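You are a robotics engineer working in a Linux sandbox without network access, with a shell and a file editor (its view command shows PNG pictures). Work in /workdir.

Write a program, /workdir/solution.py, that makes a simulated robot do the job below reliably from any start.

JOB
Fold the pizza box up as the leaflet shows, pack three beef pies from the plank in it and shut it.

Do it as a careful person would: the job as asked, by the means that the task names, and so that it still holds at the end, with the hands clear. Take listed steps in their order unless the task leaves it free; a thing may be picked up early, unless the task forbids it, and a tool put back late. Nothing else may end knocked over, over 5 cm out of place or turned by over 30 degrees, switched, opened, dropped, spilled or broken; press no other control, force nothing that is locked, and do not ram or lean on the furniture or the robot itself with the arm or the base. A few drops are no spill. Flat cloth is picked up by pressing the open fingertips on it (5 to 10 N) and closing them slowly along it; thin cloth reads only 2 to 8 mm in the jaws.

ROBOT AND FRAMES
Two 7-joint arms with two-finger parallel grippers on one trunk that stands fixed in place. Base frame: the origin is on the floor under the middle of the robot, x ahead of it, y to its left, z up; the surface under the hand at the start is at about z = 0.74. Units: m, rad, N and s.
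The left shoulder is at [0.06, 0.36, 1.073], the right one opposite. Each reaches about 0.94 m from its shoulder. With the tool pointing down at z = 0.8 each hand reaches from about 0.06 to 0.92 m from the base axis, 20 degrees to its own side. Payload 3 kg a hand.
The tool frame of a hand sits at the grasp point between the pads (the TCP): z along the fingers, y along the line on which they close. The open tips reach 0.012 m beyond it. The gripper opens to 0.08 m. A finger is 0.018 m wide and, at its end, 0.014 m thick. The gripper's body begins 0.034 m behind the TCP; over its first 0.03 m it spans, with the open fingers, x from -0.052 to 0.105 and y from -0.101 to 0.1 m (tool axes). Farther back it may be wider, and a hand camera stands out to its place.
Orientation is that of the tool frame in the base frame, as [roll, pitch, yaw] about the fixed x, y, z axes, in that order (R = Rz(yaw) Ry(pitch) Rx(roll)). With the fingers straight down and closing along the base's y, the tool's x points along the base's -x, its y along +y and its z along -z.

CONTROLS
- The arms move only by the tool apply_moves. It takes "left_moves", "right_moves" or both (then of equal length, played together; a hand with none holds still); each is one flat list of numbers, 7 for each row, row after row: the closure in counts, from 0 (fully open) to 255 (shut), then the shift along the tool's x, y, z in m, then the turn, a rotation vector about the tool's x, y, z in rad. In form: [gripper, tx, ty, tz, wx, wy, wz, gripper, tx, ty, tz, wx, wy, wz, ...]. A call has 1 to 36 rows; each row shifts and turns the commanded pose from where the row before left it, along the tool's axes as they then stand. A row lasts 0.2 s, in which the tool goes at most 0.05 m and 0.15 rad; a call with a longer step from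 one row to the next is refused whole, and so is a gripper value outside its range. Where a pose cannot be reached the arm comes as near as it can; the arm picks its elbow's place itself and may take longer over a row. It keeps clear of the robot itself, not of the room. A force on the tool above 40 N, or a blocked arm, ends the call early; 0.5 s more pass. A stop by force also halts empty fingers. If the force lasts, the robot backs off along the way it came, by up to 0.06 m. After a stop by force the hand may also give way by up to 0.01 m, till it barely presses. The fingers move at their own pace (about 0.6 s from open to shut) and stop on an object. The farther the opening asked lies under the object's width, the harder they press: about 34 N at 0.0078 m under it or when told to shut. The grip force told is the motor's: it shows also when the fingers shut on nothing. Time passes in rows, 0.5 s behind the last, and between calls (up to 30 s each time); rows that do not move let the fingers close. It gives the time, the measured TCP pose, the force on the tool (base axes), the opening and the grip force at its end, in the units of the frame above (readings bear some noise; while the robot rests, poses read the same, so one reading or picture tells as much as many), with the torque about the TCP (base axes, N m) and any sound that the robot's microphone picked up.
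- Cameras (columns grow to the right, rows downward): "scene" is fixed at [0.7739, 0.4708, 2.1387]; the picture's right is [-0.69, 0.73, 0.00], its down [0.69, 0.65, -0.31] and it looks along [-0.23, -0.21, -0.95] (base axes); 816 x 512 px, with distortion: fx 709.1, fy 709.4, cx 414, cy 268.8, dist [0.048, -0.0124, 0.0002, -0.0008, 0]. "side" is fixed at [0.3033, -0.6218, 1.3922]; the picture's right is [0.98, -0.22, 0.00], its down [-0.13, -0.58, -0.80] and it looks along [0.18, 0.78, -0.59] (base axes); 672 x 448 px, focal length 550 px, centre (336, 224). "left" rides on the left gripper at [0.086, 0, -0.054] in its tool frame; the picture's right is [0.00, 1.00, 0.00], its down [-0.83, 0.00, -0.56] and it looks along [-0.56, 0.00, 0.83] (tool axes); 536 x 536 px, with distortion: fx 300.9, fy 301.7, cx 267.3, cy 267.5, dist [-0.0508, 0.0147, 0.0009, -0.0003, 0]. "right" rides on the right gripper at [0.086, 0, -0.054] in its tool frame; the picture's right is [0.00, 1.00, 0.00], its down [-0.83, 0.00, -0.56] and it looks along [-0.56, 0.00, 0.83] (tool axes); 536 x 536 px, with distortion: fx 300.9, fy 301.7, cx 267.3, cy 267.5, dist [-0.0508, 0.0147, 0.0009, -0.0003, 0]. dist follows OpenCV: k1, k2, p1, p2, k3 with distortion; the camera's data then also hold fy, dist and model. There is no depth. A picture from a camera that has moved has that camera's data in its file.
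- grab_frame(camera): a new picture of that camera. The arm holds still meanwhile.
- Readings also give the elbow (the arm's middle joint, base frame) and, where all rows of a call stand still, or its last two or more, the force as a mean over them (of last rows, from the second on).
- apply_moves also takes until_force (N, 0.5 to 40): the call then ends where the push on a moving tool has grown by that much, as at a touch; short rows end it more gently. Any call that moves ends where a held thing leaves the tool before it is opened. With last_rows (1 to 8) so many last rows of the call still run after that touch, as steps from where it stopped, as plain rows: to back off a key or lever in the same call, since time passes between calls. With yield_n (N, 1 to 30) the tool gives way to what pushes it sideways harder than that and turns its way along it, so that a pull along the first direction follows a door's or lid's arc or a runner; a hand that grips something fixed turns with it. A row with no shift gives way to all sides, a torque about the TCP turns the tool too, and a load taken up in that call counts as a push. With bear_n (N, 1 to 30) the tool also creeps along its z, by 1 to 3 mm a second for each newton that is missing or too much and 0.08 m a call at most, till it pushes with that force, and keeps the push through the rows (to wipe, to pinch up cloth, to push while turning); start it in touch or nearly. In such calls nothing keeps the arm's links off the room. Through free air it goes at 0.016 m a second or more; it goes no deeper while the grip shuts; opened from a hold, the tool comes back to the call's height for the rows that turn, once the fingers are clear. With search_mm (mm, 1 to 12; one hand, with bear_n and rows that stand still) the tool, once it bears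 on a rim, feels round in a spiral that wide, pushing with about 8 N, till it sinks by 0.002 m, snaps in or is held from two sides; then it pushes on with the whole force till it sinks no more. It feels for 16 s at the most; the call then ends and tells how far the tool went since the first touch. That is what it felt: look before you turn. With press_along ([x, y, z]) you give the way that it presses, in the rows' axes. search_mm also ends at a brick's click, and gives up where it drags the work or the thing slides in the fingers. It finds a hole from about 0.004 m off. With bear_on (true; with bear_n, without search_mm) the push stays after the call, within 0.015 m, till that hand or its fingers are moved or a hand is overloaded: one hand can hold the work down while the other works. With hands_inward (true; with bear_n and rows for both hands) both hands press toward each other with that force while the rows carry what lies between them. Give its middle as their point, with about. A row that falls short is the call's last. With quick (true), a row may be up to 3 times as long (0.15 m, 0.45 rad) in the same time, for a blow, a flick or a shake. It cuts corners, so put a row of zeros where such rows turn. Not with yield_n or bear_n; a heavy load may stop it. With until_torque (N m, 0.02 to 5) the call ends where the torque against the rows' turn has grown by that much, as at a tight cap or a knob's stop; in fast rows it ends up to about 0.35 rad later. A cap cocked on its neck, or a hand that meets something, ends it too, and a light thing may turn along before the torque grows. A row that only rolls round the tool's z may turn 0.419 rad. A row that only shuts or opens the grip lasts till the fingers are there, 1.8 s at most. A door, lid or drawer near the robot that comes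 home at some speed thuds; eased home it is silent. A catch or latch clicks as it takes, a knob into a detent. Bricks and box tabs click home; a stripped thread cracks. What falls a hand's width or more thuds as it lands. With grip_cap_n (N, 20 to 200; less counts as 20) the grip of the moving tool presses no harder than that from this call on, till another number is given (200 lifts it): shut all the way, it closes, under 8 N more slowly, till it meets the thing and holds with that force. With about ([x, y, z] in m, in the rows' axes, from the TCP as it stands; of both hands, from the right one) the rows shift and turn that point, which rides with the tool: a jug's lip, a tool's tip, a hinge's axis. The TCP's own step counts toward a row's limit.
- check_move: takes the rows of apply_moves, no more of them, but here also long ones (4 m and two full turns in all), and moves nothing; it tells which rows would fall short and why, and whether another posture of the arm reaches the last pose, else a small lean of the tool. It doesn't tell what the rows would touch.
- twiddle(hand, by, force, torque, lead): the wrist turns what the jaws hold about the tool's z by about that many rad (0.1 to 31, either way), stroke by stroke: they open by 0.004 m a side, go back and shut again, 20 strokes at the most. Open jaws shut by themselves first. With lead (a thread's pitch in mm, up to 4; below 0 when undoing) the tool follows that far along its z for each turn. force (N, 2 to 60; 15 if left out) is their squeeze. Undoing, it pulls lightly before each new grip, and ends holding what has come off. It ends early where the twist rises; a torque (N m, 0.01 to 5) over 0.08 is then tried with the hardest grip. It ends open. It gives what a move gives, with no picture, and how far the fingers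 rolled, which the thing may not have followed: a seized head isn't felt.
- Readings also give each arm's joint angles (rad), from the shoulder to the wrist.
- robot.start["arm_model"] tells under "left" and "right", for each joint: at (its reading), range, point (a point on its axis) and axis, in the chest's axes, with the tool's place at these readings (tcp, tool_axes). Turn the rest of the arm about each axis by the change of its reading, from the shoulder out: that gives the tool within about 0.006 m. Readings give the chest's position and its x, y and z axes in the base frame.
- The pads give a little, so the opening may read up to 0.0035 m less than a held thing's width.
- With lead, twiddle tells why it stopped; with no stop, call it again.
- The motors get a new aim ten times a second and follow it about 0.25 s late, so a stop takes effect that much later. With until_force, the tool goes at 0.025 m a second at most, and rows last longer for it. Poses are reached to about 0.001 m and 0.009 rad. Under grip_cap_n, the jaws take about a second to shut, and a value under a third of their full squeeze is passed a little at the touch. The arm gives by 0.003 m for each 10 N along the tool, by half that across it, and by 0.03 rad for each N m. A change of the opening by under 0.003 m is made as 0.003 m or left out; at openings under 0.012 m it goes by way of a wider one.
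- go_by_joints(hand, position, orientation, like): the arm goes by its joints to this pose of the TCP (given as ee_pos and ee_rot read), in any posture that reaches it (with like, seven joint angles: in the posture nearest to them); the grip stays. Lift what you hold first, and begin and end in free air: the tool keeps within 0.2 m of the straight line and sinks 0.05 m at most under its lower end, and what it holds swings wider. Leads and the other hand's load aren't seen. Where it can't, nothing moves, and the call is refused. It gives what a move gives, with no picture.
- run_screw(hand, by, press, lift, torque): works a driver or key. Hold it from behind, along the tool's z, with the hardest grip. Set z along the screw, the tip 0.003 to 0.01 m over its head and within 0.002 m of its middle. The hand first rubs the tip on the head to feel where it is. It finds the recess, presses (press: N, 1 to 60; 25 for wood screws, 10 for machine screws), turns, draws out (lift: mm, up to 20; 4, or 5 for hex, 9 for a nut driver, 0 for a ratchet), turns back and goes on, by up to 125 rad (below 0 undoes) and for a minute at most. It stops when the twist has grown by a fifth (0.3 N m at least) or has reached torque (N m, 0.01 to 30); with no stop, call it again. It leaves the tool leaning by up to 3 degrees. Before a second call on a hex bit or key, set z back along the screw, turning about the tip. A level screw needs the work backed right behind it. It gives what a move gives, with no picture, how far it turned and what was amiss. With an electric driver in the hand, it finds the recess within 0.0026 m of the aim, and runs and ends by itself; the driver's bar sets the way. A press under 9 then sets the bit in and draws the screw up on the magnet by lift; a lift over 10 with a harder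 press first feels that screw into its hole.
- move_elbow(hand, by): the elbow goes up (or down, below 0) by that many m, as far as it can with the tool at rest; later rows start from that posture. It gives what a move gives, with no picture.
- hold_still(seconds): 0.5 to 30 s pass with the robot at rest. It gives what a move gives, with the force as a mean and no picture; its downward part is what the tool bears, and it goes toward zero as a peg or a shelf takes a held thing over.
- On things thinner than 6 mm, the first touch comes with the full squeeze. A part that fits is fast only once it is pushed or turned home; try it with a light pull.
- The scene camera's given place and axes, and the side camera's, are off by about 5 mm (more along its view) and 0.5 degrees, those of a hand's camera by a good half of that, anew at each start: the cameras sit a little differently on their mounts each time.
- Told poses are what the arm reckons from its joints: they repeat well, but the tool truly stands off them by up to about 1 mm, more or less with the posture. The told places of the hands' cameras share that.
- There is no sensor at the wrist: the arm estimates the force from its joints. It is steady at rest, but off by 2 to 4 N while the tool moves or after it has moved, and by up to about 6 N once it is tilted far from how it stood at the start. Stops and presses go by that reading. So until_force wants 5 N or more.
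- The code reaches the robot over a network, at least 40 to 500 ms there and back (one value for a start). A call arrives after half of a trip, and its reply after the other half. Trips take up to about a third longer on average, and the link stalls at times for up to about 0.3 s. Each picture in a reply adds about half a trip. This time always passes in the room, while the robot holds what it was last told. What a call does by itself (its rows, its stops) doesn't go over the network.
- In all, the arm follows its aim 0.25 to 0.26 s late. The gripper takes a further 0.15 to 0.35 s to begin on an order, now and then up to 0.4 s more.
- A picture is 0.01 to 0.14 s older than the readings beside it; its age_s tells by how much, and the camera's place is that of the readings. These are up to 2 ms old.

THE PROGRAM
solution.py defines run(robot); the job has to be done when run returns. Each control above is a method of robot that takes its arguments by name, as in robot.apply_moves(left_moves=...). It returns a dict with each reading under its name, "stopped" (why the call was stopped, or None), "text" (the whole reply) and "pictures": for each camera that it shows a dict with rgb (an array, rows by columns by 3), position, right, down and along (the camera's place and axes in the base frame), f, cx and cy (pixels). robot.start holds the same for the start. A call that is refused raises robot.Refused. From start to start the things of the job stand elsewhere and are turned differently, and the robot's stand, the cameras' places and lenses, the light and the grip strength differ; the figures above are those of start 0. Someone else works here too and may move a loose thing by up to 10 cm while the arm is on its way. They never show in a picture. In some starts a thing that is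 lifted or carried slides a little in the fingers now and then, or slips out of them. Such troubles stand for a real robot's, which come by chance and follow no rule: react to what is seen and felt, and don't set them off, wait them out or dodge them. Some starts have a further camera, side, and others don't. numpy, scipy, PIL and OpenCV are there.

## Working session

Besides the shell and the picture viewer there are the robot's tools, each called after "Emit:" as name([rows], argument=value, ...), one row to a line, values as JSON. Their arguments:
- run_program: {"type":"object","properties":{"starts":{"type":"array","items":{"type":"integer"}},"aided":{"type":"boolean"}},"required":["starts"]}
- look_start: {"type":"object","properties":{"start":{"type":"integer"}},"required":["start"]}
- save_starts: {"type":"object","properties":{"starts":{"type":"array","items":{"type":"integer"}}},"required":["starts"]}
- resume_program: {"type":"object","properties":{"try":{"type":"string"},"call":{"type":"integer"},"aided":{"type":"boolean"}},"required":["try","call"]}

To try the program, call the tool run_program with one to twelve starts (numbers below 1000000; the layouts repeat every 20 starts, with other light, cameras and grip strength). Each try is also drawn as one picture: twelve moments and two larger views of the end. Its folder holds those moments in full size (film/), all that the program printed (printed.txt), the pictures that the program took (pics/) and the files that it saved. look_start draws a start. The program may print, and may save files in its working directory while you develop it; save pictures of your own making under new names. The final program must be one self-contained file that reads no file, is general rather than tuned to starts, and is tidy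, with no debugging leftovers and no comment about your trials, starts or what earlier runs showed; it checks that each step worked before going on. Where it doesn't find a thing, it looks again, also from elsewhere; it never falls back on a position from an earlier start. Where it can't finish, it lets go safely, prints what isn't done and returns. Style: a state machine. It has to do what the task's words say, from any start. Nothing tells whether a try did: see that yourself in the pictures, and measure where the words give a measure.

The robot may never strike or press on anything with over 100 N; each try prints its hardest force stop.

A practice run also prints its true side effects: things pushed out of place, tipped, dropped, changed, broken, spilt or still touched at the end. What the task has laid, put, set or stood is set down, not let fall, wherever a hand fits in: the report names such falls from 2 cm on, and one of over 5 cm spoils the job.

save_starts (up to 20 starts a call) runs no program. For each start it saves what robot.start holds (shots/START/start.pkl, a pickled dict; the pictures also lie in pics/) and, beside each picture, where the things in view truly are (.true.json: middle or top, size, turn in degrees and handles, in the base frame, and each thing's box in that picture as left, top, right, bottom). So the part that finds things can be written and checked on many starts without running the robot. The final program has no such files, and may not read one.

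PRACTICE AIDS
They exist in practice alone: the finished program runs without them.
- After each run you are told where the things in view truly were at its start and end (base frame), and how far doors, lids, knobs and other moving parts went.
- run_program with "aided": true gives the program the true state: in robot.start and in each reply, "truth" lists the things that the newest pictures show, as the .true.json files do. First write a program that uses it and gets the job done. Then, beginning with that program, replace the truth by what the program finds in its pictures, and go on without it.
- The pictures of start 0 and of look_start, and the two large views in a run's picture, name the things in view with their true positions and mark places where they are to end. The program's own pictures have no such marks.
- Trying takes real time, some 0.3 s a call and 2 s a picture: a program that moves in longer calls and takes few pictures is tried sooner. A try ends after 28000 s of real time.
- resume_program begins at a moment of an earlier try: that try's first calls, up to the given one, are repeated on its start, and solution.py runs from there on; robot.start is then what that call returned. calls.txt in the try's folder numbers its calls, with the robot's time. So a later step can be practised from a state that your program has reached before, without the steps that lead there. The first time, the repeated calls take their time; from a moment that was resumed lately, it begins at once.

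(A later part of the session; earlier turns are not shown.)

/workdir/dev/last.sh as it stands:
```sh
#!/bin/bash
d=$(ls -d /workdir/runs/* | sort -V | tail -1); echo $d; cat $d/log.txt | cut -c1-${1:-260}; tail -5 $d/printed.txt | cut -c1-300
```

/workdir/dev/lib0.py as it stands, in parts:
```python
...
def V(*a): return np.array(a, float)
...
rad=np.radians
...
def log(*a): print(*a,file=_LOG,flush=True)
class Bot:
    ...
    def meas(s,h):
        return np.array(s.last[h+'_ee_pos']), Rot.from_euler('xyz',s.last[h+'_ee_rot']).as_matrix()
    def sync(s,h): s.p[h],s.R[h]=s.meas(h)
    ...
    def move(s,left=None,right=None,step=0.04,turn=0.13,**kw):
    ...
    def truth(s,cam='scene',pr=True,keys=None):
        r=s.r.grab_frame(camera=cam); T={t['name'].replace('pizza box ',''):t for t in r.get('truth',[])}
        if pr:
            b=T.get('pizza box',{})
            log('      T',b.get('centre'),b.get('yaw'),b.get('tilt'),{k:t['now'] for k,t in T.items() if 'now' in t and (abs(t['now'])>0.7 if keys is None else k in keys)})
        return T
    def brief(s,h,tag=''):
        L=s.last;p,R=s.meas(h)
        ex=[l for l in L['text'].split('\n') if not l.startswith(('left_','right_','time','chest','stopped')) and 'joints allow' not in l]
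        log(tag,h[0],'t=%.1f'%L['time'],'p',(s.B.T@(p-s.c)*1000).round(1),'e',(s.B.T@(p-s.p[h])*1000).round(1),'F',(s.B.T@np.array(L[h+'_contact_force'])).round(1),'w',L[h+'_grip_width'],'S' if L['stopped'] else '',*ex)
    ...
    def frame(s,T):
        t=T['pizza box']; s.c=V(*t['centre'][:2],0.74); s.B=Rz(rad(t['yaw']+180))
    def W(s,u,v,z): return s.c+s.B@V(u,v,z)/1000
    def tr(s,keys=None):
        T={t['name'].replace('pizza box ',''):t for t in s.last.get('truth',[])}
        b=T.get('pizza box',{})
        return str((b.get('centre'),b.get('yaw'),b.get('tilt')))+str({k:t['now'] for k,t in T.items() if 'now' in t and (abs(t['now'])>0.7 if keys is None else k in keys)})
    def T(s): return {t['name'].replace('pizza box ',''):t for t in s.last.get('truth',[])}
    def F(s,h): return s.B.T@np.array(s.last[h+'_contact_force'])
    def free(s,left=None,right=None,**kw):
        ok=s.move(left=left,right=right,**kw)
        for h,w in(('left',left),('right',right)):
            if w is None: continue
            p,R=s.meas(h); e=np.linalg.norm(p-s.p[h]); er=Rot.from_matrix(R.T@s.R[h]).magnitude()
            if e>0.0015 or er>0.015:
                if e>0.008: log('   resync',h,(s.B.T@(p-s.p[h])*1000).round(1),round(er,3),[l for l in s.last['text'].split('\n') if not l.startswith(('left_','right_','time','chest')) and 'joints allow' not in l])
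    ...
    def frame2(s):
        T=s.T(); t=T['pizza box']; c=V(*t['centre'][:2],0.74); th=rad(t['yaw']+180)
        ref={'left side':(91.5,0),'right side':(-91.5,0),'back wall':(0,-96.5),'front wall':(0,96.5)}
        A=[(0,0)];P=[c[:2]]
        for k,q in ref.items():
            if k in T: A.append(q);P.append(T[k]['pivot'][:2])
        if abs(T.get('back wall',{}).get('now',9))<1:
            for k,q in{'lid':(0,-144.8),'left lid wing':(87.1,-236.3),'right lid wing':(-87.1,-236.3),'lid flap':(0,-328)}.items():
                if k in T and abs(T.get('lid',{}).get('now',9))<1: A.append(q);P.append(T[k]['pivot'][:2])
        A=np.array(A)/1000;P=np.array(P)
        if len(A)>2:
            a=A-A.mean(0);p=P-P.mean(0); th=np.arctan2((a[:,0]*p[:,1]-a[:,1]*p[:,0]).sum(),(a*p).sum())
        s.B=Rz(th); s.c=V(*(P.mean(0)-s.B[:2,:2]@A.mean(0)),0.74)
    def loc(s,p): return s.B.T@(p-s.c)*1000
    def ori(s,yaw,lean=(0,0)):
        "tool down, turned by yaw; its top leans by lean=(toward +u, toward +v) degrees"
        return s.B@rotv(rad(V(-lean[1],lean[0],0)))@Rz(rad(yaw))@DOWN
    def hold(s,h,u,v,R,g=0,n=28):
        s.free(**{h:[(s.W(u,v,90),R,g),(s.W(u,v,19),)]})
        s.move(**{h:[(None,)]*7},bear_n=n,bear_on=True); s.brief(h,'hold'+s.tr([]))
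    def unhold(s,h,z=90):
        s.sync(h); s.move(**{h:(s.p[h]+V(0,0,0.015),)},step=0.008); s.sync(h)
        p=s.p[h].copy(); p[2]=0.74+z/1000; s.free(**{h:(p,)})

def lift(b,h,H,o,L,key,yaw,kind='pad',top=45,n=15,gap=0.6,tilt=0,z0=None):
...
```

View /workdir/start0/pics/000_scene.png

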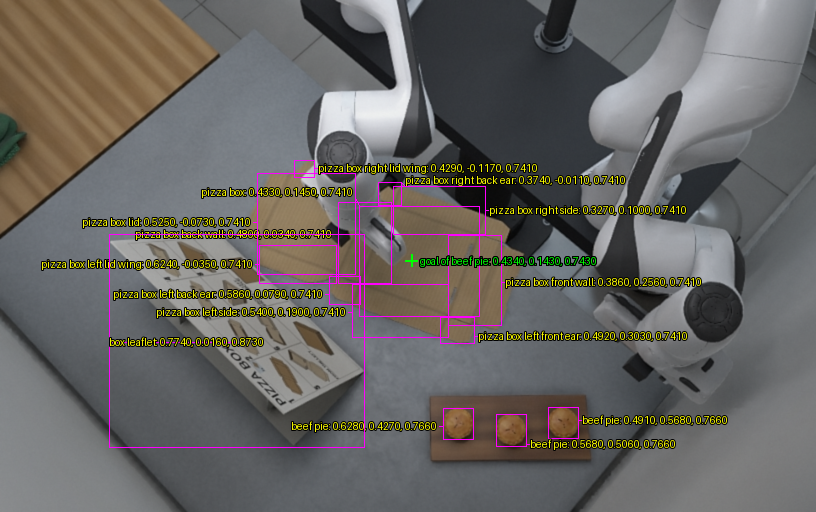

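View /workdir/pics/ortho.png

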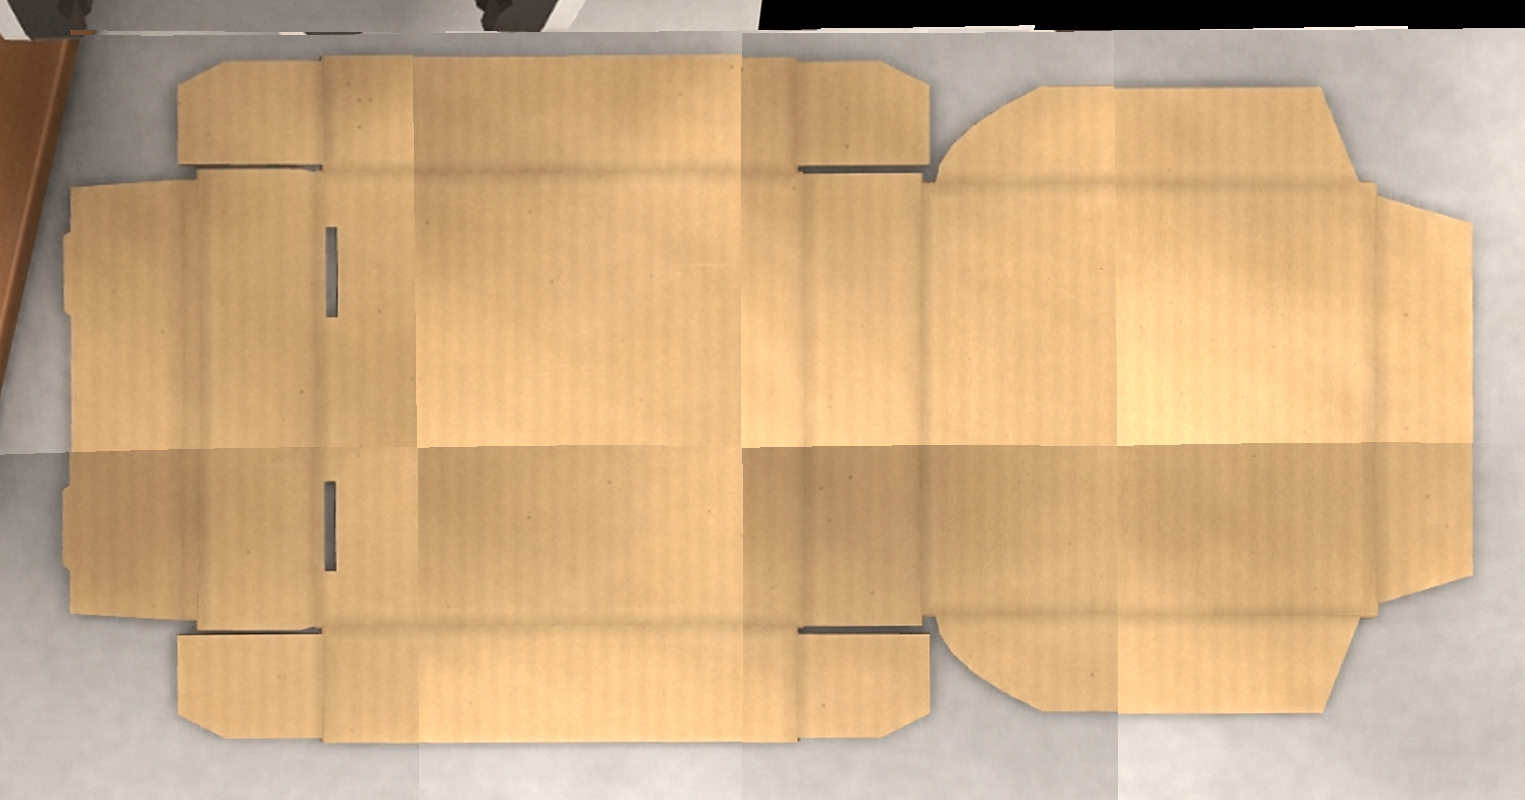

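```bash
cd /workdir; ls pics runs/013_start13 runs/013_start13/*; bash dev/last.sh; cat shots/13/pics/000_scene.true.json | head -c 5000
```

```text
runs/013_start13/calls.txt
runs/013_start13/film.png
runs/013_start13/log.txt
runs/013_start13/printed.txt
runs/013_start13/solution.py

pics:
all0.png
all1.png
leaf.png
leaf2.png
m.png
ortho.png

runs/013_start13:
calls.txt
film
film.png
log.txt
pics
printed.txt
solution.py

runs/013_start13/film:
00_0s.png
01_7s.png
02_12s.png
03_24s.png
04_35s.png
05_40s.png
06_52s.png
07_58s.png
08_71s.png
09_82s.png
10_88s.png
11_94s.png

runs/013_start13/pics:
000_left.json
000_left.png
000_right.json
000_right.png
000_scene.json
000_scene.png
000_side.json
000_side.png
001_scene.json
001_scene.png
086_left.json
086_left.png
087_side.json
087_side.png
/workdir/runs/013_start13
      T [0.462, -0.012, 0.741] -177.0 0 {}
hold([0.462, -0.012, 0.741], -177.0, 0){} r t=6.5 p [  0.  -70.1  15.3] e [ 0.  -0.1 -3.7] F [-6.9 -5.2 26.7] w 0.0799 
card [24.4  3.1]
left side back tilt 0 gap 0.5 n 15 [50.1  0.9] [43.4  1.8] [11.  1. -0.] 1.8 -> [38.7 17.7] [11.  6. -2.] 21.6 rest 4.3
left side back tilt 0 gap 1.0 n 15 [50.6  0.4] [41.8  3.5] [11. -1. -1.] 7.4 -> [36.7 19.5] [ 8.  2. -2.] 28.1 rest 8.8
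left side back tilt 0 gap 1.6 n 15 [50.   1.2] [42.   4.1] [11. -1. -0.] 11.9 -> [36.3 20.2] [10.  0. -0.] 33.1 rest 11.8
left side back tilt 0 gap 0.5 n 10 [50.6  0.5] [43.3  3.2] [ 8. -1.  0.] 14.2 -> [38.  17.9] [ 5. -1. -2.] 34.1 rest 13.0
left side back tilt -3 gap 1.0 n 15 [50.5  1. ] [42.2  3.4] [11. -2.  2.] 17.1 -> [34.9 18.9] [ 6. -3.  1.] 38.5 rest 15.1
left side back tilt 0 gap 0.6 n 15 [50.5  0.4] [41.2  4. ] [11. -3.  3.] 19.3 -> [19.2 33.3] [ 1. -2. -3.] 66.1 rest 30.3
push 55([0.46, -0.009, 0.741], -175.0, 0){'left side': 53.8} l t=43.0 p [137.4  60.5  42.5] e [2.1 0.5 1.4] F [ 2.9 -1.6  0.9] w 0.0072 
push 85([0.46, -0.009, 0.741], -175.0, 0){'left side': 84.2} l t=44.8 p [114.6  60.4  51.9] e [2.2 0.4 2.2] F [ 1.8 -1.2  2.4] w 0.0072 
push 115([0.46, -0.009, 0.741], -175.0, 0){'left side': 112.7} l t=46.6 p [95.1 60.7 49.9] e [2.2 0.7 2.7] F [ 1.8 -1.6  2.9] w 0.0074 
  rest ([0.46, -0.009, 0.741], -175.0, 0){'left side': 55.5}
 r t=48.5 p [  0.2 -70.1  15. ] e [ 0.6  3.1 -4. ] F [-3.6 -0.7 27.4] w 0.0799 
card [26.2  3.4]
right side back tilt 0 gap 0.5 n 15 [49.7  0.8] [44.5  1. ] [-9.  1.  4.] 0.0 -> [38.9 15.1] [-8. -1. -5.] 16.5 rest 1.0
right side back tilt 0 gap 1.0 n 15 [51.5  1.1] [47.6  0.5] [-13.  -1.   2.] 0.2 -> [44.2 15.1] [-10.  -2.  -4.] 17.9 rest 2.2
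right side back tilt 0 gap 1.6 n 15 [50.4  1.8] [47.   1.4] [-13.  -1.   1.] 1.6 -> [43.5 15.9] [-11.  -1.  -3.] 19.3 rest 3.3
right side back tilt 0 gap 0.5 n 10 [49.9  1.5] [48.   0.8] [-9. -4.  1.] 2.1 -> [45.2 15.4] [-7. -4. -5.] 20.0 rest 4.1
right side back tilt -3 gap 1.0 n 15 [50.7  1.8] [46.6  0.6] [-11.   0.  -0.] 4.0 -> [41.6 15.8] [-11.   0.  -4.] 23.2 rest 5.8
right side back tilt 0 gap 0.6 n 15 [51.6  0.4] [46.3  0.6] [-11.  -5.   1.] 5.5 -> [31.9 32.8] [-6. -3. -4.] 48.8 rest 20.1
push 45([0.469, -0.01, 0.741], -178.0, 0){'right side': 42.5} l t=85.9 p [-144.9   59.6   36.2] e [-3.3 -0.4 -0. ] F [-9.5 -3.1 -0.5] w 0.0067 
push 80([0.469, -0.01, 0.741], -178.0, 0){'right side': 80.7} l t=87.9 p [-118.1   59.3   51. ] e [-1.5 -0.7  2. ] F [-6.7 -1.9  4.2] w 0.0072 
push 115([0.469, -0.01, 0.741], -178.0, 0){'right side': 115.1} l t=89.8 p [-94.8  59.4  48.5] e [-1.9 -0.6  1.3] F [-6.4 -3.   1.9] w 0.0072 
  rest ([0.469, -0.01, 0.741], -178.0, 0){'right side': 94.7}
 r t=92.0 p [ -0.5 -69.4  15. ] e [ 5.   2.7 -4. ] F [ 1.7 -0.2 28.6] w 0.0797 
      T [0.468, -0.01, 0.741] -178.0 0 {'right side': 94.5, 'left side': 55.3}
      T [0.468, -0.01, 0.741] -178.0 0 {'right side': 94.5, 'left side': 55.3}
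{"time_s": 0.0, "things": [{"name": "pizza box", "centre": [0.462, -0.012, 0.741], "size": [0.183, 0.193, 0.003], "yaw": -177.0, "tilt": 0, "foot_top_z": [0.74, 0.743], "box": [336, 254, 461, 376]}, {"name": "beef pie", "centre": [0.536, 0.318, 0.766], "size": [0.056, 0.056, 0.028], "yaw": -100.0, "tilt": 0, "foot_top_z": [0.752, 0.78], "box": [531, 236, 557, 261]}, {"name": "pizza box inside", "top": [0.462, -0.014, 0.743], "size": [0.156, 0.156], "yaw": -177.0}, {"name": "beef pie", "centre": [0.344, 0.354, 0.766], "size": [0.056, 0.056, 0.028], "yaw": -20.0, "tilt": 0, "foot_top_z": [0.752, 0.78], "box": [488, 160, 514, 185]}, {"name": "beef pie", "centre": [0.438, 0.324, 0.766], "size": [0.056, 0.056, 0.028], "yaw": -60.0, "tilt": 0, "foot_top_z": [0.752, 0.78], "box": [504, 200, 531, 225]}, {"name": "plank", "centre": [0.439, 0.33, 0.746], "size": [0.12, 0.3, 0.012], "yaw": 80.0, "tilt": 0, "foot_top_z": [0.74, 0.752], "box": [463, 147, 574, 285]}, {"name": "pizza box right side", "centre": [0.347, -0.018, 0.741], "moves": "turns", "axis": [-0.05, 1.0, 0.0], "pivot": [0.371, -0.017, 0.741], "now": 0.0, "shut_open": [90.0, 0.0], "box": [328, 245, 406, 307]}, {"name": "pizza box back wall", "centre": [0.468, -0.133, 0.741], "moves": "turns", "axis": [-1.0, -0.05, 0.0], "pivot": [0.467, -0.109, 0.741], "now": -0.0, "shut_open": [90.0, 0.0], "box": [318, 308, 389, 392]}, {"name": "pizza box right back ear", "centre": [0.353, -0.138, 0.741], "handles": [[0.358, -0.159, 0.741]], "moves": "turns", "axis": [-1.0, -0.05, 0.0], "pivot": [0.351, -0.111, 0.741], "now": 0.0, "shut_open": [90.0, 0.0], "box": [307, 295, 337, 322]}, {"name": "pizza box front wall", "centre": [0.456, 0.108, 0.741], "moves": "turns", "axis": [1.0, 0.05, 0.0], "pivot": [0.457, 0.084, 0.741], "now": -0.0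, "shut_open": [90.0, 0.0], "box": [407, 240, 478, 318]}, {"name": "pizza box right front ear", "centre": [0.341, 0.104, 0.741], "handles": [[0.344, 0.127, 0.741]], "moves": "turns", "axis": [1.0, 0.05, 0.0], "pivot": [0.341, 0.075, 0.741], "now": -0.0, "shut_open": [90.0, 0.0], "box": [398, 226, 426, 253]}, {"name": "pizza box left side", "centre": [0.578, -0.007, 0.741], "moves": "turns", "axis": [0.05, -1.0, 0.0], "pivot": [0.554, -0.008, 0.741], "now": 0.0, "shut_open": [90.0, 0.0], "box": [390, 319, 474, 394]}, {"name": "pizza box wall top", "centre": [0.455, 0.136, 0.741], "moves": "turns", "axis": [1.0, 0.05, 0.0], "pivot": [0.455, 0.132, 0.741], "now": -0.0, "shut_open": [90.0, 0.0], "box": [425, 240, 479, 303]}, {"name": "pizza box left back ear", "centre": [0.584, -0.127, 0.741], "handles": [[0.575, -0.148, 0.741]], "moves": "turns", "axis": [-1.0, -0.05, 0.0], "pivot": [0.583, -0.1, 0.741], "now": 0.0, "shut_open": [90.0, 0.0], "box": [371, 376, 404, 406]}, {"name": "pizza box inner wall", "centre": [0.453, 0.162, 0.741], "handles": [[0.453, 0.178, 0.741]], "moves": "turns", "axis": [1.0, 0.05, 0.0], "pivot": [0.455, 0.139, 0.741], "now": 0.0, "shut_open": [90.0, 0.0], "box": [426, 228, 494, 301]}, {"name": "pizza box lid", "centre": [0.474, -0.248, 0.741], "moves": "turns", "axis": [-1.0, -0.05, 0.0], "pivot": [0.47, -0.157, 0.741], "now": 0.0, "shut_open": [90.0, 0.0], "box": [247, 324, 369, 449]}]}
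```

View /workdir/pics/leaf2.png

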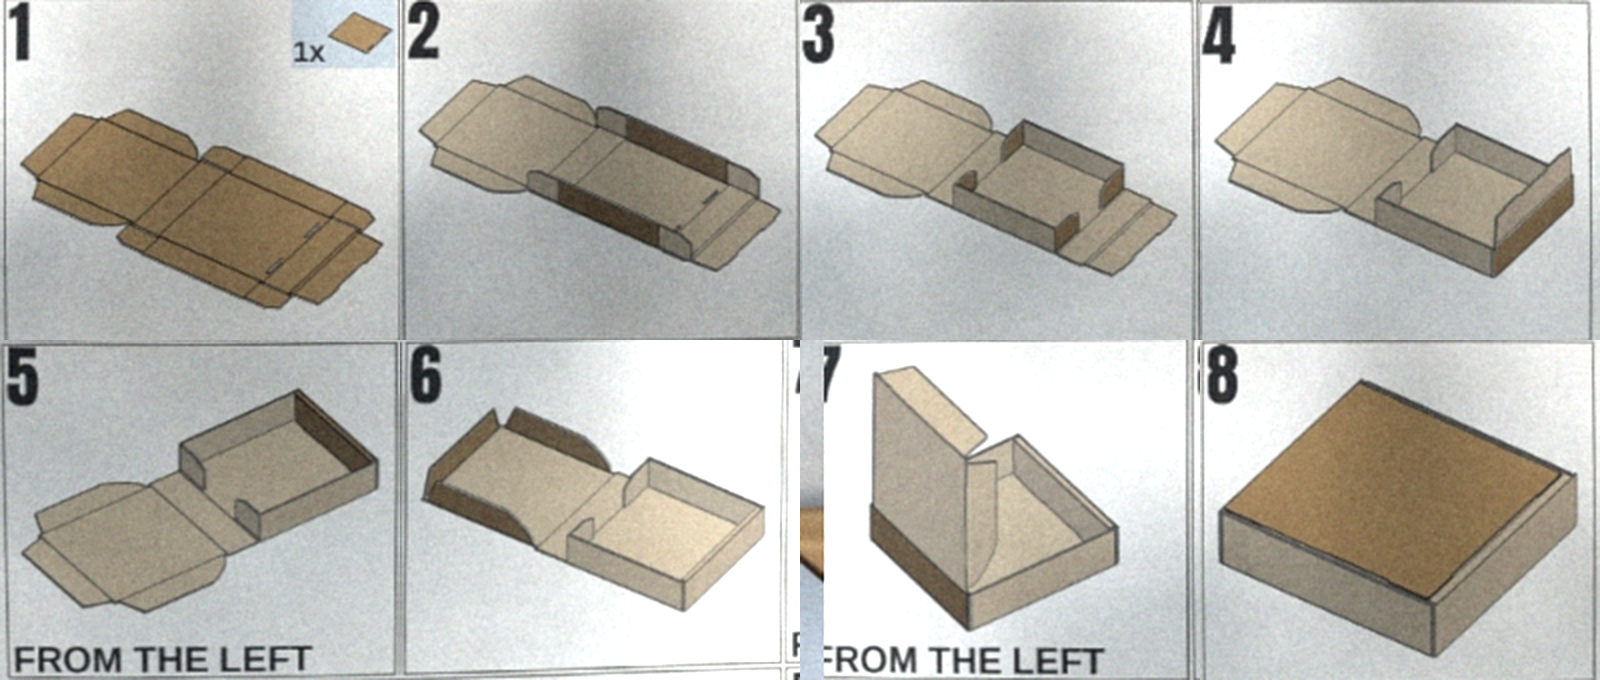

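View /workdir/runs/013_start13/film.png

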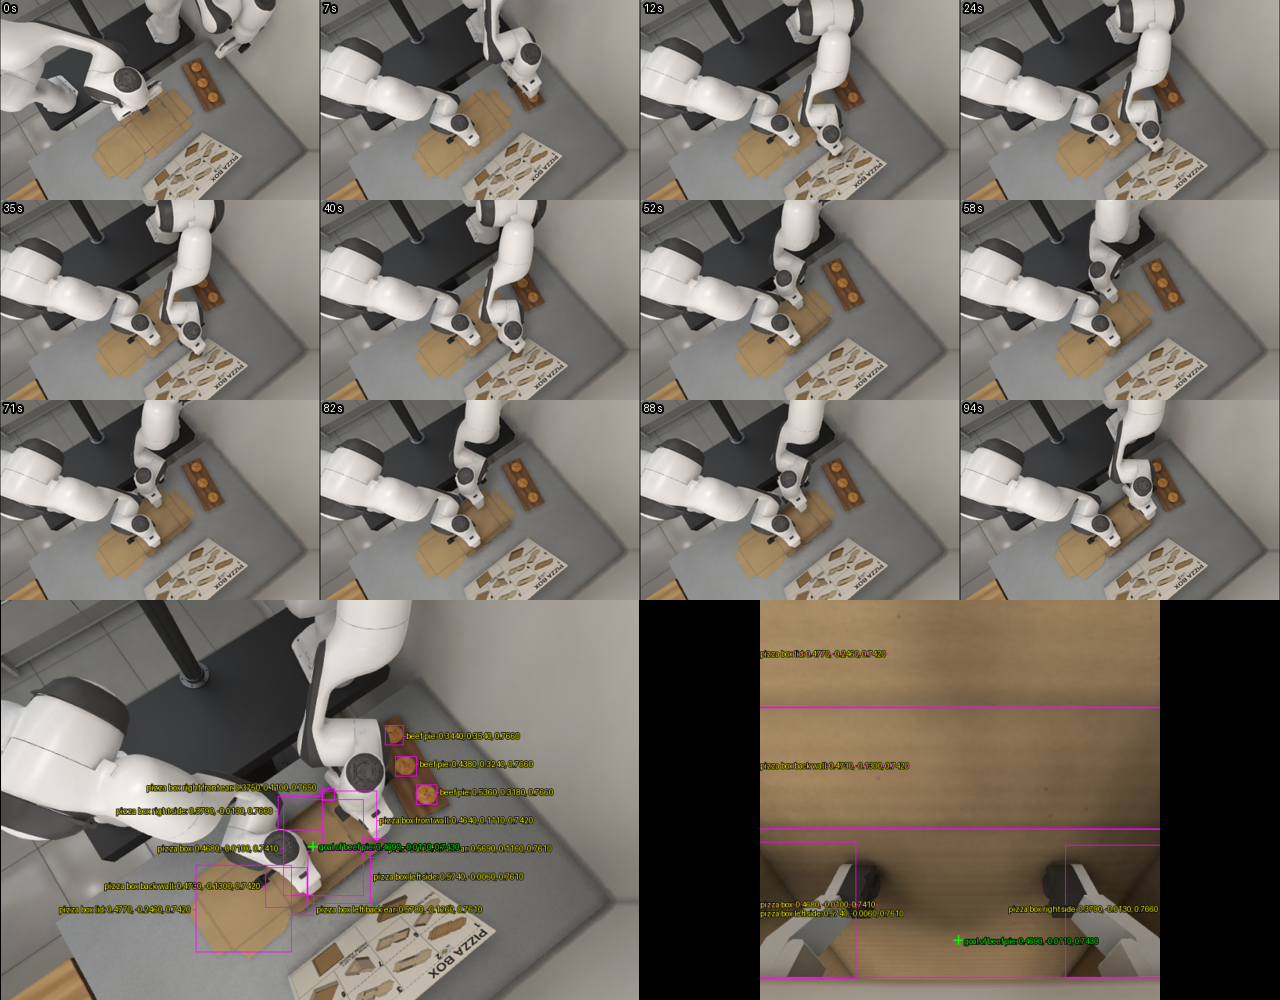

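```bash
cd /workdir; cat > dev/e7.py <<'EOF'
def over(b,h,H,o,L,key,R,off,g,a0,a1,wait=0,r=36):
    b.frame2(); o=V(*o,0);H=V(*H,1.5);Z=V(0,0,1)
    P=lambda x,z: b.W(*(H+o*x+Z*(z-1.5)))-R@off
    def C(a,pen=2.0):
        s,c=np.sin(rad(a)),np.cos(rad(a))
        if a<90:
            z=1.5+L*s-1.5*c; x=L*c+1.5*s
            return x-pen, max(2.0,z-np.interp(a,[0,20,60],[6,8,L-r]))
        return r*c+(1.5-pen)*s, 1.5+r*s-(1.5-pen)*c
    x,z=C(a0)
    b.free(**{h:[(P(x+20,70),R,g),(P(x+7,z),)]})
    A=list(np.arange(a0,a1,7))+[a1]
    b.move(**{h:[(P(*C(a)),) for a in A]}); b.brief(h,'over %.0f'%a1+b.tr([key]))
    if wait: b.last=b.r.hold_still(seconds=wait); b.brief(h,'  waited'+b.tr([key]))
    b.free(**{h:[(P(*C(a,-2)),) for a in np.arange(a1,40,-15)]+[(P(55,40),),(P(55,70),)]}); log('  rest',b.tr())
def run(robot):
    b=Bot(robot); b.frame(b.truth()); W=b.W
    b.free(right=(W(0,-70,100),b.ori(90),0),left=(W(0,250,200),b.ori(-90),0))
    b.hold('right',0,-70,b.ori(90))
    rr={}
    for s,key in((1,'left side'),(-1,'right side')):
        rr[s]=lift(b,'left',(s*91.5,60),(s,0),47.5,key,-90,'back',top=55)
        b.free(left=(b.p['left']+V(0,0,0.05),))
    b.unhold('right'); b.frame2(); b.hold('right',0,-200,b.ori(90))
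    s,key=1,'left side'
    for a1,w in((110,0),(110,0),(110,15),(135,0),(155,0),(170,0),(178,0),(178,10)):
        over(b,'left',(s*91.5,0),(s,0),47.5,key,*rr[s],b.T()[key]['now'],a1,w)
    b.last=b.r.hold_still(seconds=30); log('30 s later',b.tr())
    s,key=-1,'right side'
    for a1,w in((178,0),):
        over(b,'left',(s*91.5,0),(s,0),47.5,key,*rr[s],b.T()[key]['now'],a1,w)
    b.free(left=(W(0,130,130),)); b.truth('left'); b.truth('side')
EOF
cat dev/lib0.py dev/e7.py > solution.py
```

```text
(no output)
```

Emit:
run_program(starts=[13], aided=true)

```text
start 13: the program crashed; ended at 37 s after 24 calls; force stops 0; side effects: pz box lid is still touched; picture: runs/014_start13/film.png
truly, at the start (base frame, m): pizza box middle [0.462, -0.012, 0.741], turned -177.0 degrees; beef pie middle [0.536, 0.318, 0.766], turned -100.0 degrees; pizza box inside top [0.462, -0.014, 0.743], turned -177.0 degrees; beef pie middle [0.344, 0.354, 0.766], turned -20.0 degrees; beef pie middle [0.438, 0.324, 0.766], turned -60.0 degrees; plank middle [0.439, 0.33, 0.746], turned 80.0 degrees; pizza box right side middle [0.347, -0.018, 0.741], turned to 0.0 degrees (shut 90.0, open 0.0); pizza box back wall middle [0.468, -0.133, 0.741], turned to -0.0 degrees (shut 90.0, open 0.0); pizza box right back ear middle [0.353, -0.138, 0.741], turned to 0.0 degrees (shut 90.0, open 0.0); pizza box front wall middle [0.456, 0.108, 0.741], turned to -0.0 degrees (shut 90.0, open 0.0); pizza box right front ear middle [0.341, 0.104, 0.741], turned to -0.0 degrees (shut 90.0, open 0.0); pizza box left side middle [0.578, -0.007, 0.741], turned to 0.0 degrees (shut 90.0, open 0.0); pizza box wall top middle [0.455, 0.136, 0.741], turned to -0.0 degrees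 (shut 90.0, open 0.0); pizza box left back ear middle [0.584, -0.127, 0.741], turned to 0.0 degrees (shut 90.0, open 0.0); pizza box inner wall middle [0.453, 0.162, 0.741], turned to 0.0 degrees (shut 90.0, open 0.0); pizza box lid middle [0.474, -0.248, 0.741], turned to 0.0 degrees (shut 90.0, open 0.0)
truly, at the end (base frame, m): pizza box middle [0.463, -0.011, 0.742], turned -177.0 degrees; beef pie middle [0.536, 0.318, 0.766], turned -100.0 degrees; pizza box inside top [0.464, -0.013, 0.743], turned -177.0 degrees; beef pie middle [0.344, 0.354, 0.766], turned -20.0 degrees; beef pie middle [0.438, 0.324, 0.766], turned -60.0 degrees; pizza box lid middle [0.475, -0.247, 0.741], turned to 0.1 degrees (shut 90.0, open 0.0); pizza box back wall middle [0.47, -0.132, 0.741], turned to -0.1 degrees (shut 90.0, open 0.0); pizza box left lid wing middle [0.581, -0.245, 0.741], turned to 0.1 degrees (shut 90.0, open 0.0); pizza box right lid wing middle [0.37, -0.256, 0.742], turned to 0.2 degrees (shut 90.0, open 0.0); pizza box right side middle [0.348, -0.017, 0.743], turned to 4.4 degrees (shut 90.0, open 0.0); pizza box right front ear middle [0.342, 0.105, 0.743], turned to 0.0 degrees (shut 90.0, open 0.0); pizza box left back ear middle [0.583, -0.126, 0.751], turned to 0.2 degrees (shut 90.0, open 0.0); pizza box right back ear middle [0.354, -0.137, 0.744], turned to 0.3 degrees (shut 90.0, open 0.0); pizza box lid flap middle [0.481, -0.358, 0.741], turned to 0.1 degrees (shut 90.0, open 0.0); pizza box front wall middle [0.457, 0.109, 0.742], turned to 0.0 degrees (shut 90.0, open 0.0); pizza box wall top middle [0.456, 0.137, 0.742], turned to -0.0 degrees (shut 90.0, open 0.0)
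truly, parts that move: pizza box right side turns from 90 (shut) to 0 (open) degrees: 0 at the start, 0 to 4.4 on the way, 4.4 at the end; pizza box back wall turns from 90 (shut) to 0 (open) degrees: -0 at the start, -0.1 to 0.3 on the way, -0.1 at the end; pizza box right back ear turns from 90 (shut) to 0 (open) degrees: 0 at the start, 0 to 0.3 on the way, 0.3 at the end; pizza box front wall turns from 90 (shut) to 0 (open) degrees: -0 at the start, -0 to -0 on the way, 0 at the end; pizza box right front ear turns from 90 (shut) to 0 (open) degrees: -0 at the start, -0 to -0 on the way, 0 at the end; pizza box left side turns from 90 (shut) to 0 (open) degrees: 0 at the start, 0 to 34.2 on the way, 22 at the end; pizza box wall top turns from 90 (shut) to 0 (open) degrees: -0 at the start, -0 to -0 on the way, -0 at the end; pizza box left back ear turns from 90 (shut) to 0 (open) degrees: 0 at the start, 0 to 0.2 on the way, 0.2 at the end
Traceback (most recent call last):
  File "solution.py", line 187, in run
    over(b,'left',(s*91.5,0),(s,0),47.5,key,*rr[s],b.T()[key]['now'],a1,w)
                                                   ~~~~~^^^^^
KeyError: 'left side'
```

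```bash
cd /workdir; bash dev/last.sh
```

```text
/workdir/runs/014_start13
      T [0.462, -0.012, 0.741] -177.0 0 {}
hold([0.462, -0.012, 0.741], -177.0, 0){} r t=6.5 p [  0.  -70.1  15.3] e [ 0.  -0.1 -3.7] F [-6.9 -5.2 26.7] w 0.0799 
card [24.4  3.1]
left side back tilt 0 gap 0.6 n 15 [50.1  0.9] [43.4  1.8] [11.  1. -0.] 1.8 -> [22.  40.3] [-2. -1.  0.] 34.2 rest 22.0
card [25.8  3.3]
right side back tilt 0 gap 0.6 n 15 [50.4  1. ] [44.4  0.2] [-9.  1.  2.] 0.0 -> [20.2 39.1] [-2. -1. -1.] 4.4 rest 4.4
hold([0.463, -0.011, 0.742], -177.0, 0){} r t=36.7 p [   0.3 -200.1   14.9] e [ 0.3 -0.1 -4.1] F [-7.6 -1.9 28. ] w 0.0799 
  File "solution.py", line 187, in run
    over(b,'left',(s*91.5,0),(s,0),47.5,key,*rr[s],b.T()[key]['now'],a1,w)
                                                   ~~~~~^^^^^
KeyError: 'left side'
```

```bash
cd /workdir; python3 - <<'EOF'
import re
s=open('dev/lib0.py').read()
s=s.replace("""    def T(s): return {t['name'].replace('pizza box ',''):t for t in s.last.get('truth',[])}
""","""    def T(s): return {t['name'].replace('pizza box ',''):t for t in s.last.get('truth',[])}
    def ang(s,key):
        for cam in(None,'side','scene','left','right'):
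            if cam: s.last['truth']=s.r.grab_frame(camera=cam).get('truth',[])
            T=s.T()
            if key in T: return T[key]['now']
        return np.nan
""")
s=s.replace("b.T()[key]['now']","b.ang(key)")
s=s.replace("T=s.T(); t=T['pizza box']; c=","T=s.T()\n        if 'pizza box' not in T: s.last['truth']=s.r.grab_frame(camera='side').get('truth',[]); T=s.T()\n        t=T['pizza box']; c=")
open('dev/lib0.py','w').write(s)
EOF
cat > dev/e8.py <<'EOF'
def probe(b,h,H,o,L,key,yaw,kind,n,gap,z0=None,tilt=0):
    b.frame2(); o=V(*o,0);H=V(*H,1.5);Z=V(0,0,1)
    R=b.ori(yaw,tilt*o[:2]); d=R.T@b.B@o
    if kind=='pad': g=0; off=V(0,0.04*np.sign(d[1]),0.012)
    elif kind=='corner': g=255; off=V(-0.009*np.sign(d[0]),-0.014*np.sign(d[1]),0.012)
    elif kind=='shut': g=255; off=V(0,-0.014*np.sign(d[1]),0.012)
    else: g=230; off=V(0,-0.018*np.sign(d[1]),0.012)
    P=lambda x,z: b.W(*(H+o*x+Z*(z-1.5)))-R@off
    def Q():
        q=b.loc(b.meas(h)[0]+R@off); return V((q-H)@o,q[2])
    if z0 is None:
        b.free(**{h:[(P(L-22,70),R,g),(P(L-22,7),)]})
        b.move(**{h:(P(L-22,-2),)},until_force=6,step=0.002); z0=Q()[1]-3; log('card',Q())
        b.move(**{h:[(P(L-22,z0+7),),(P(L+3,z0+7),)]},step=0.012)
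    b.free(**{h:[(P(L+4,z0+16),R,g),(None,),(None,),(P(L+4,z0+5),)]},step=0.02)
    b.move(**{h:[(P(L+4,z0+gap),)]},step=0.003); q1=Q(); f1=b.F(h)
    ax=[float(x) for x in -R.T@b.B@o]
    out=[]
    def rec():
        q=Q(); a=b.ang(key); f=b.F(h)-f1
        out.append('x%.1f z%.1f a%.1f rel%.1f F%.0f,%.0f'%(q[0],q[1],a,q[1]-z0-L*np.sin(rad(a)),f@o,f[2]))
    b.move(**{h:[(None,)]*5},bear_n=n,press_along=ax); rec()
    b.move(**{h:[(b.p[h]+V(0,0,0.004),)]},step=0.002,bear_n=n,press_along=ax); rec()
    b.move(**{h:[(b.p[h]+V(0,0,0.004),)]},step=0.002,bear_n=n,press_along=ax); rec()
    b.move(**{h:[(None,)]*8},bear_n=n,press_along=ax); rec()
    b.sync(h); b.move(**{h:(b.p[h]+b.B@o*0.015,)},step=0.015); b.sync(h)
    log(key[:1],kind,'n',n,'gap',gap,'t',tilt,'start %.1f %.1f |'%tuple(q1),' | '.join(out),'| rest',b.ang(key))
    return z0
def run(robot):
    b=Bot(robot); b.frame(b.truth('side')); W=b.W
    b.free(right=(W(0,-70,100),b.ori(90),0),left=(W(0,250,200),b.ori(-90),0))
    b.hold('right',0,-70,b.ori(90))
    s,key=-1,'right side'
    for kind,yaw in(('back',-90),('pad',-90),('corner',-110),('shut',-90)):
        z0=None
        for n,gap in((5,0.8),(8,0.8),(12,0.8),(17,0.8),(12,1.6)):
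            z0=probe(b,'left',(s*91.5,60),(s,0),47.5,key,yaw,kind,n,gap,z0)
        b.brief('right')
EOF
cat dev/lib0.py dev/e8.py > solution.py
```

```text
(no output)
```

Emit:
run_program(starts=[13], aided=true)

```text
start 13: the program ran to its end; ended at 200 s after 156 calls; force stops 0; side effects: pz box is still touched; picture: runs/015_start13/film.png
truly, at the start (base frame, m): pizza box middle [0.462, -0.012, 0.741], turned -177.0 degrees; beef pie middle [0.536, 0.318, 0.766], turned -100.0 degrees; pizza box inside top [0.462, -0.014, 0.743], turned -177.0 degrees; beef pie middle [0.344, 0.354, 0.766], turned -20.0 degrees; beef pie middle [0.438, 0.324, 0.766], turned -60.0 degrees; plank middle [0.439, 0.33, 0.746], turned 80.0 degrees; pizza box right side middle [0.347, -0.018, 0.741], turned to 0.0 degrees (shut 90.0, open 0.0); pizza box back wall middle [0.468, -0.133, 0.741], turned to -0.0 degrees (shut 90.0, open 0.0); pizza box right back ear middle [0.353, -0.138, 0.741], turned to 0.0 degrees (shut 90.0, open 0.0); pizza box front wall middle [0.456, 0.108, 0.741], turned to -0.0 degrees (shut 90.0, open 0.0); pizza box right front ear middle [0.341, 0.104, 0.741], turned to -0.0 degrees (shut 90.0, open 0.0); pizza box left side middle [0.578, -0.007, 0.741], turned to 0.0 degrees (shut 90.0, open 0.0); pizza box wall top middle [0.455, 0.136, 0.741], turned to -0.0 degrees (shut 90.0, open 0.0); pizza box left back ear middle [0.584, -0.127, 0.741], turned to 0.0 degrees (shut 90.0, open 0.0); pizza box inner wall middle [0.453, 0.162, 0.741], turned to 0.0 degrees (shut 90.0, open 0.0); pizza box lid middle [0.474, -0.248, 0.741], turned to 0.0 degrees (shut 90.0, open 0.0)
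truly, at the end (base frame, m): pizza box middle [0.479, -0.014, 0.741], turned 177.0 degrees; beef pie middle [0.536, 0.318, 0.766], turned -100.0 degrees; pizza box inside top [0.479, -0.016, 0.743], turned 177.0 degrees; beef pie middle [0.344, 0.354, 0.766], turned -20.0 degrees; beef pie middle [0.438, 0.324, 0.766], turned -60.0 degrees; pizza box back wall middle [0.472, -0.135, 0.742], turned to 0.2 degrees (shut 90.0, open 0.0); pizza box right side middle [0.363, -0.007, 0.742], turned to 0.5 degrees (shut 90.0, open 0.0); pizza box right front ear middle [0.371, 0.115, 0.742], turned to 0.0 degrees (shut 90.0, open 0.0); pizza box right back ear middle [0.356, -0.127, 0.742], turned to 0.3 degrees (shut 90.0, open 0.0); pizza box left back ear middle [0.587, -0.141, 0.742], turned to 0.2 degrees (shut 90.0, open 0.0); pizza box left side middle [0.594, -0.021, 0.742], turned to 0.1 degrees (shut 90.0, open 0.0); pizza box lid middle [0.465, -0.25, 0.742], turned to -0.2 degrees (shut 90.0, open 0.0); pizza box front wall middle [0.486, 0.106, 0.742], turned to -0.0 degrees (shut 90.0, open 0.0); pizza box wall top middle [0.488, 0.134, 0.742], turned to -0.0 degrees (shut 90.0, open 0.0); pizza box inner wall middle [0.489, 0.161, 0.742], turned to -0.0 degrees (shut 90.0, open 0.0); pizza box right lid wing middle [0.359, -0.247, 0.742], turned to -0.0 degrees (shut 90.0, open 0.0)
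truly, parts that move: pizza box right side turns from 90 (shut) to 0 (open) degrees: 0 at the start, 0 to 9 on the way, 0.5 at the end; pizza box back wall turns from 90 (shut) to 0 (open) degrees: -0 at the start, -0 to 0.2 on the way, 0.2 at the end; pizza box right back ear turns from 90 (shut) to 0 (open) degrees: 0 at the start, 0 to 0.3 on the way, 0.3 at the end; pizza box front wall turns from 90 (shut) to 0 (open) degrees: -0 at the start, -0 to -0 on the way, -0 at the end; pizza box right front ear turns from 90 (shut) to 0 (open) degrees: -0 at the start, -0 to -0 on the way, 0 at the end; pizza box left side turns from 90 (shut) to 0 (open) degrees: 0 at the start, 0 to 0.1 on the way, 0.1 at the end; pizza box wall top turns from 90 (shut) to 0 (open) degrees: -0 at the start, -0 to -0 on the way, -0 at the end; pizza box left back ear turns from 90 (shut) to 0 (open) degrees: 0 at the start, 0 to 0.2 on the way, 0.2 at the end
```

```bash
cd /workdir; bash dev/last.sh
```

```text
/workdir/runs/015_start13
      T [0.462, -0.012, 0.741] -177.0 0 {}
hold([0.462, -0.012, 0.741], -177.0, 0){} r t=6.4 p [ -0.5 -69.7  15.3] e [-0.5  0.3 -3.7] F [-7.3 -4.9 27.7] w 0.0799 
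card [26.6413  3.1   ]
r back n 5 gap 0.8 t 0 start 51.2 0.9 | x48.3 z1.4 a0.1 rel1.2 F1,1 | x47.7 z4.2 a3.3 rel1.4 F2,-1 | x46.4 z9.1 a0.9 rel8.3 F0,-0 | x42.8 z8.8 a0.9 rel8.0 F1,1 | rest 0.9
r back n 8 gap 0.8 t 0 start 51.4 0.8 | x47.5 z0.4 a0.6 rel-0.2 F3,0 | x46.4 z3.0 a4.1 rel-0.5 F6,-2 | x45.5 z7.1 a8.8 rel-0.3 F4,-2 | x44.3 z6.2 a7.8 rel-0.3 F6,-2 | rest 0.6
r back n 12 gap 0.8 t 0 start 52.6 0.2 | x47.7 z0.2 a0.1 rel0.0 F9,2 | x46.7 z2.7 a3.4 rel-0.2 F7,-1 | x45.1 z6.6 a7.9 rel-0.0 F6,-2 | x43.1 z6.9 a8.0 rel0.2 F9,-1 | rest 0.7
r back n 17 gap 0.8 t 0 start 51.7 0.3 | x46.4 z0.4 a0.0 rel0.3 F12,3 | x45.2 z2.5 a2.8 rel0.1 F10,-0 | x43.1 z6.0 a6.8 rel0.3 F11,-1 | x39.6 z5.8 a6.7 rel0.2 F13,-0 | rest 0.9
r back n 12 gap 1.6 t 0 start 52.1 1.1 | x48.0 z0.4 a0.1 rel0.2 F8,2 | x47.7 z3.5 a3.4 rel0.6 F9,-1 | x46.9 z6.9 a7.5 rel0.6 F8,-2 | x46.0 z6.9 a7.6 rel0.5 F9,-2 | rest 0.8
 r t=55.3 p [ -1.4 -68.   14.9] e [ 6.   2.  -4.1] F [ 6.3 -0.3 27.4] w 0.0792 
card [26.2972  3.1   ]
r pad n 5 gap 0.8 t 0 start 51.0 2.7 | x50.2 z2.7 a0.1 rel2.5 F3,1 | x49.0 z5.3 a0.1 rel5.1 F-0,-4 | x48.2 z8.7 a0.1 rel8.5 F1,-5 | x46.4 z9.0 a0.1 rel8.8 F1,-4 | rest 0.1
r pad n 8 gap 0.8 t 0 start 51.6 2.6 | x49.2 z2.5 a0.1 rel2.3 F2,0 | x47.0 z4.0 a0.1 rel3.8 F-1,-6 | x44.3 z8.0 a0.1 rel7.8 F-2,-6 | x35.2 z8.4 a0.1 rel8.2 F-1,-6 | rest 0.1
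r pad n 12 gap 0.8 t 0 start 51.8 2.9 | x46.5 z3.1 a0.1 rel2.9 F4,-0 | x43.5 z4.2 a0.1 rel4.0 F-0,-6 | x38.6 z8.4 a0.1 rel8.2 F-0,-7 | x17.4 z8.6 a0.1 rel8.4 F-1,-6 | rest 0.1
r pad n 17 gap 0.8 t 0 start 51.6 2.6 | x47.7 z2.7 a0.1 rel2.5 F14,3 | x42.6 z3.8 a0.1 rel3.6 F-0,-7 | x35.4 z8.6 a0.1 rel8.4 F-1,-8 | x11.2 z8.6 a0.1 rel8.4 F1,-9 | rest 0.1
r pad n 12 gap 1.6 t 0 start 51.4 2.8 | x48.8 z2.6 a0.1 rel2.4 F8,2 | x45.1 z4.9 a0.1 rel4.7 F0,-3 | x41.0 z9.0 a0.1 rel8.8 F0,-4 | x26.7 z8.8 a0.1 rel8.6 F1,-5 | rest 0.1
 r t=103.7 p [ -1.9 -67.7  15. ] e [ 5.3  2.  -4. ] F [ 4.6 -1.1 27.7] w 0.0792 
card [25.2312  3.2   ]
r corner n 5 gap 0.8 t 0 start 51.1 0.9 | x49.4 z1.3 a0.1 rel1.0 F0,-1 | x48.5 z5.2 a0.7 rel4.4 F1,-1 | x47.6 z8.9 a0.7 rel8.1 F0,-1 | x45.7 z9.0 a0.7 rel8.2 F1,-2 | rest 0.7
r corner n 8 gap 0.8 t 0 start 52.3 0.8 | x47.4 z0.5 a0.6 rel-0.2 F3,-0 | x47.0 z3.5 a4.2 rel-0.2 F5,-2 | x46.3 z7.3 a8.8 rel-0.2 F4,-3 | x45.8 z7.4 a8.9 rel-0.1 F5,-2 | rest 0.6
r corner n 12 gap 0.8 t 0 start 51.1 0.6 | x46.6 z0.6 a0.1 rel0.3 F8,1 | x46.5 z4.2 a4.2 rel0.5 F8,-2 | x45.3 z7.2 a7.9 rel0.5 F7,-2 | x44.1 z7.0 a7.9 rel0.3 F9,-2 | rest 0.8
r corner n 17 gap 0.8 t 0 start 52.2 0.9 | x46.3 z1.0 a0.0 rel0.8 F14,3 | x45.0 z3.8 a3.3 rel0.9 F12,0 | x39.1 z8.9 a0.6 rel8.2 F0,-0 | x14.9 z9.6 a0.6 rel8.9 F0,-1 | rest 0.6
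r corner n 12 gap 1.6 t 0 start 51.9 1.0 | x46.9 z0.9 a0.1 rel0.6 F8,1 | x46.8 z4.1 a4.2 rel0.4 F8,-2 | x45.4 z8.0 a9.0 rel0.4 F7,-3 | x44.7 z7.2 a8.1 rel0.3 F10,-3 | rest 0.8
 r t=152.0 p [ -1.9 -67.4  15.1] e [ 5.8  2.3 -3.9] F [ 6.1 -0.3 27.7] w 0.0792 
card [25.9578  3.2   ]
r shut n 5 gap 0.8 t 0 start 51.0 0.8 | x48.1 z0.8 a0.0 rel0.6 F2,1 | x48.1 z3.9 a3.8 rel0.6 F2,-3 | x47.8 z7.7 a6.3 rel2.3 F3,-4 | x47.8 z7.7 a6.3 rel2.3 F3,-4 | rest 0.8
r shut n 8 gap 0.8 t 0 start 53.0 0.7 | x47.6 z1.0 a0.8 rel0.1 F2,-0 | x47.1 z3.9 a4.0 rel0.4 F5,-2 | x46.6 z7.4 a8.3 rel0.3 F5,-2 | x46.5 z7.4 a8.3 rel0.3 F5,-2 | rest 0.5
r shut n 12 gap 0.8 t 0 start 51.2 0.9 | x47.0 z0.3 a0.0 rel0.1 F10,2 | x46.6 z4.0 a4.2 rel0.3 F9,-1 | x45.6 z6.6 a7.8 rel-0.0 F8,-2 | x44.9 z7.4 a8.3 rel0.3 F10,-2 | rest 0.6
r shut n 17 gap 0.8 t 0 start 52.1 1.3 | x46.0 z0.8 a0.0 rel0.6 F12,4 | x44.8 z3.6 a3.0 rel0.9 F9,-1 | x43.2 z7.1 a7.5 rel0.7 F11,-2 | x40.0 z7.5 a7.7 rel0.9 F12,-2 | rest 0.7
r shut n 12 gap 1.6 t 0 start 51.3 1.5 | x48.0 z2.1 a0.1 rel1.8 F9,2 | x47.7 z4.7 a3.2 rel1.8 F9,-2 | x47.1 z8.4 a7.5 rel2.0 F9,-4 | x46.7 z9.2 a8.5 rel2.0 F8,-4 | rest 0.5
 r t=200.0 p [ -3.3 -65.9  15.2] e [ 6.2  2.3 -3.8] F [ 6.5 -0.6 26.8] w 0.079 
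```

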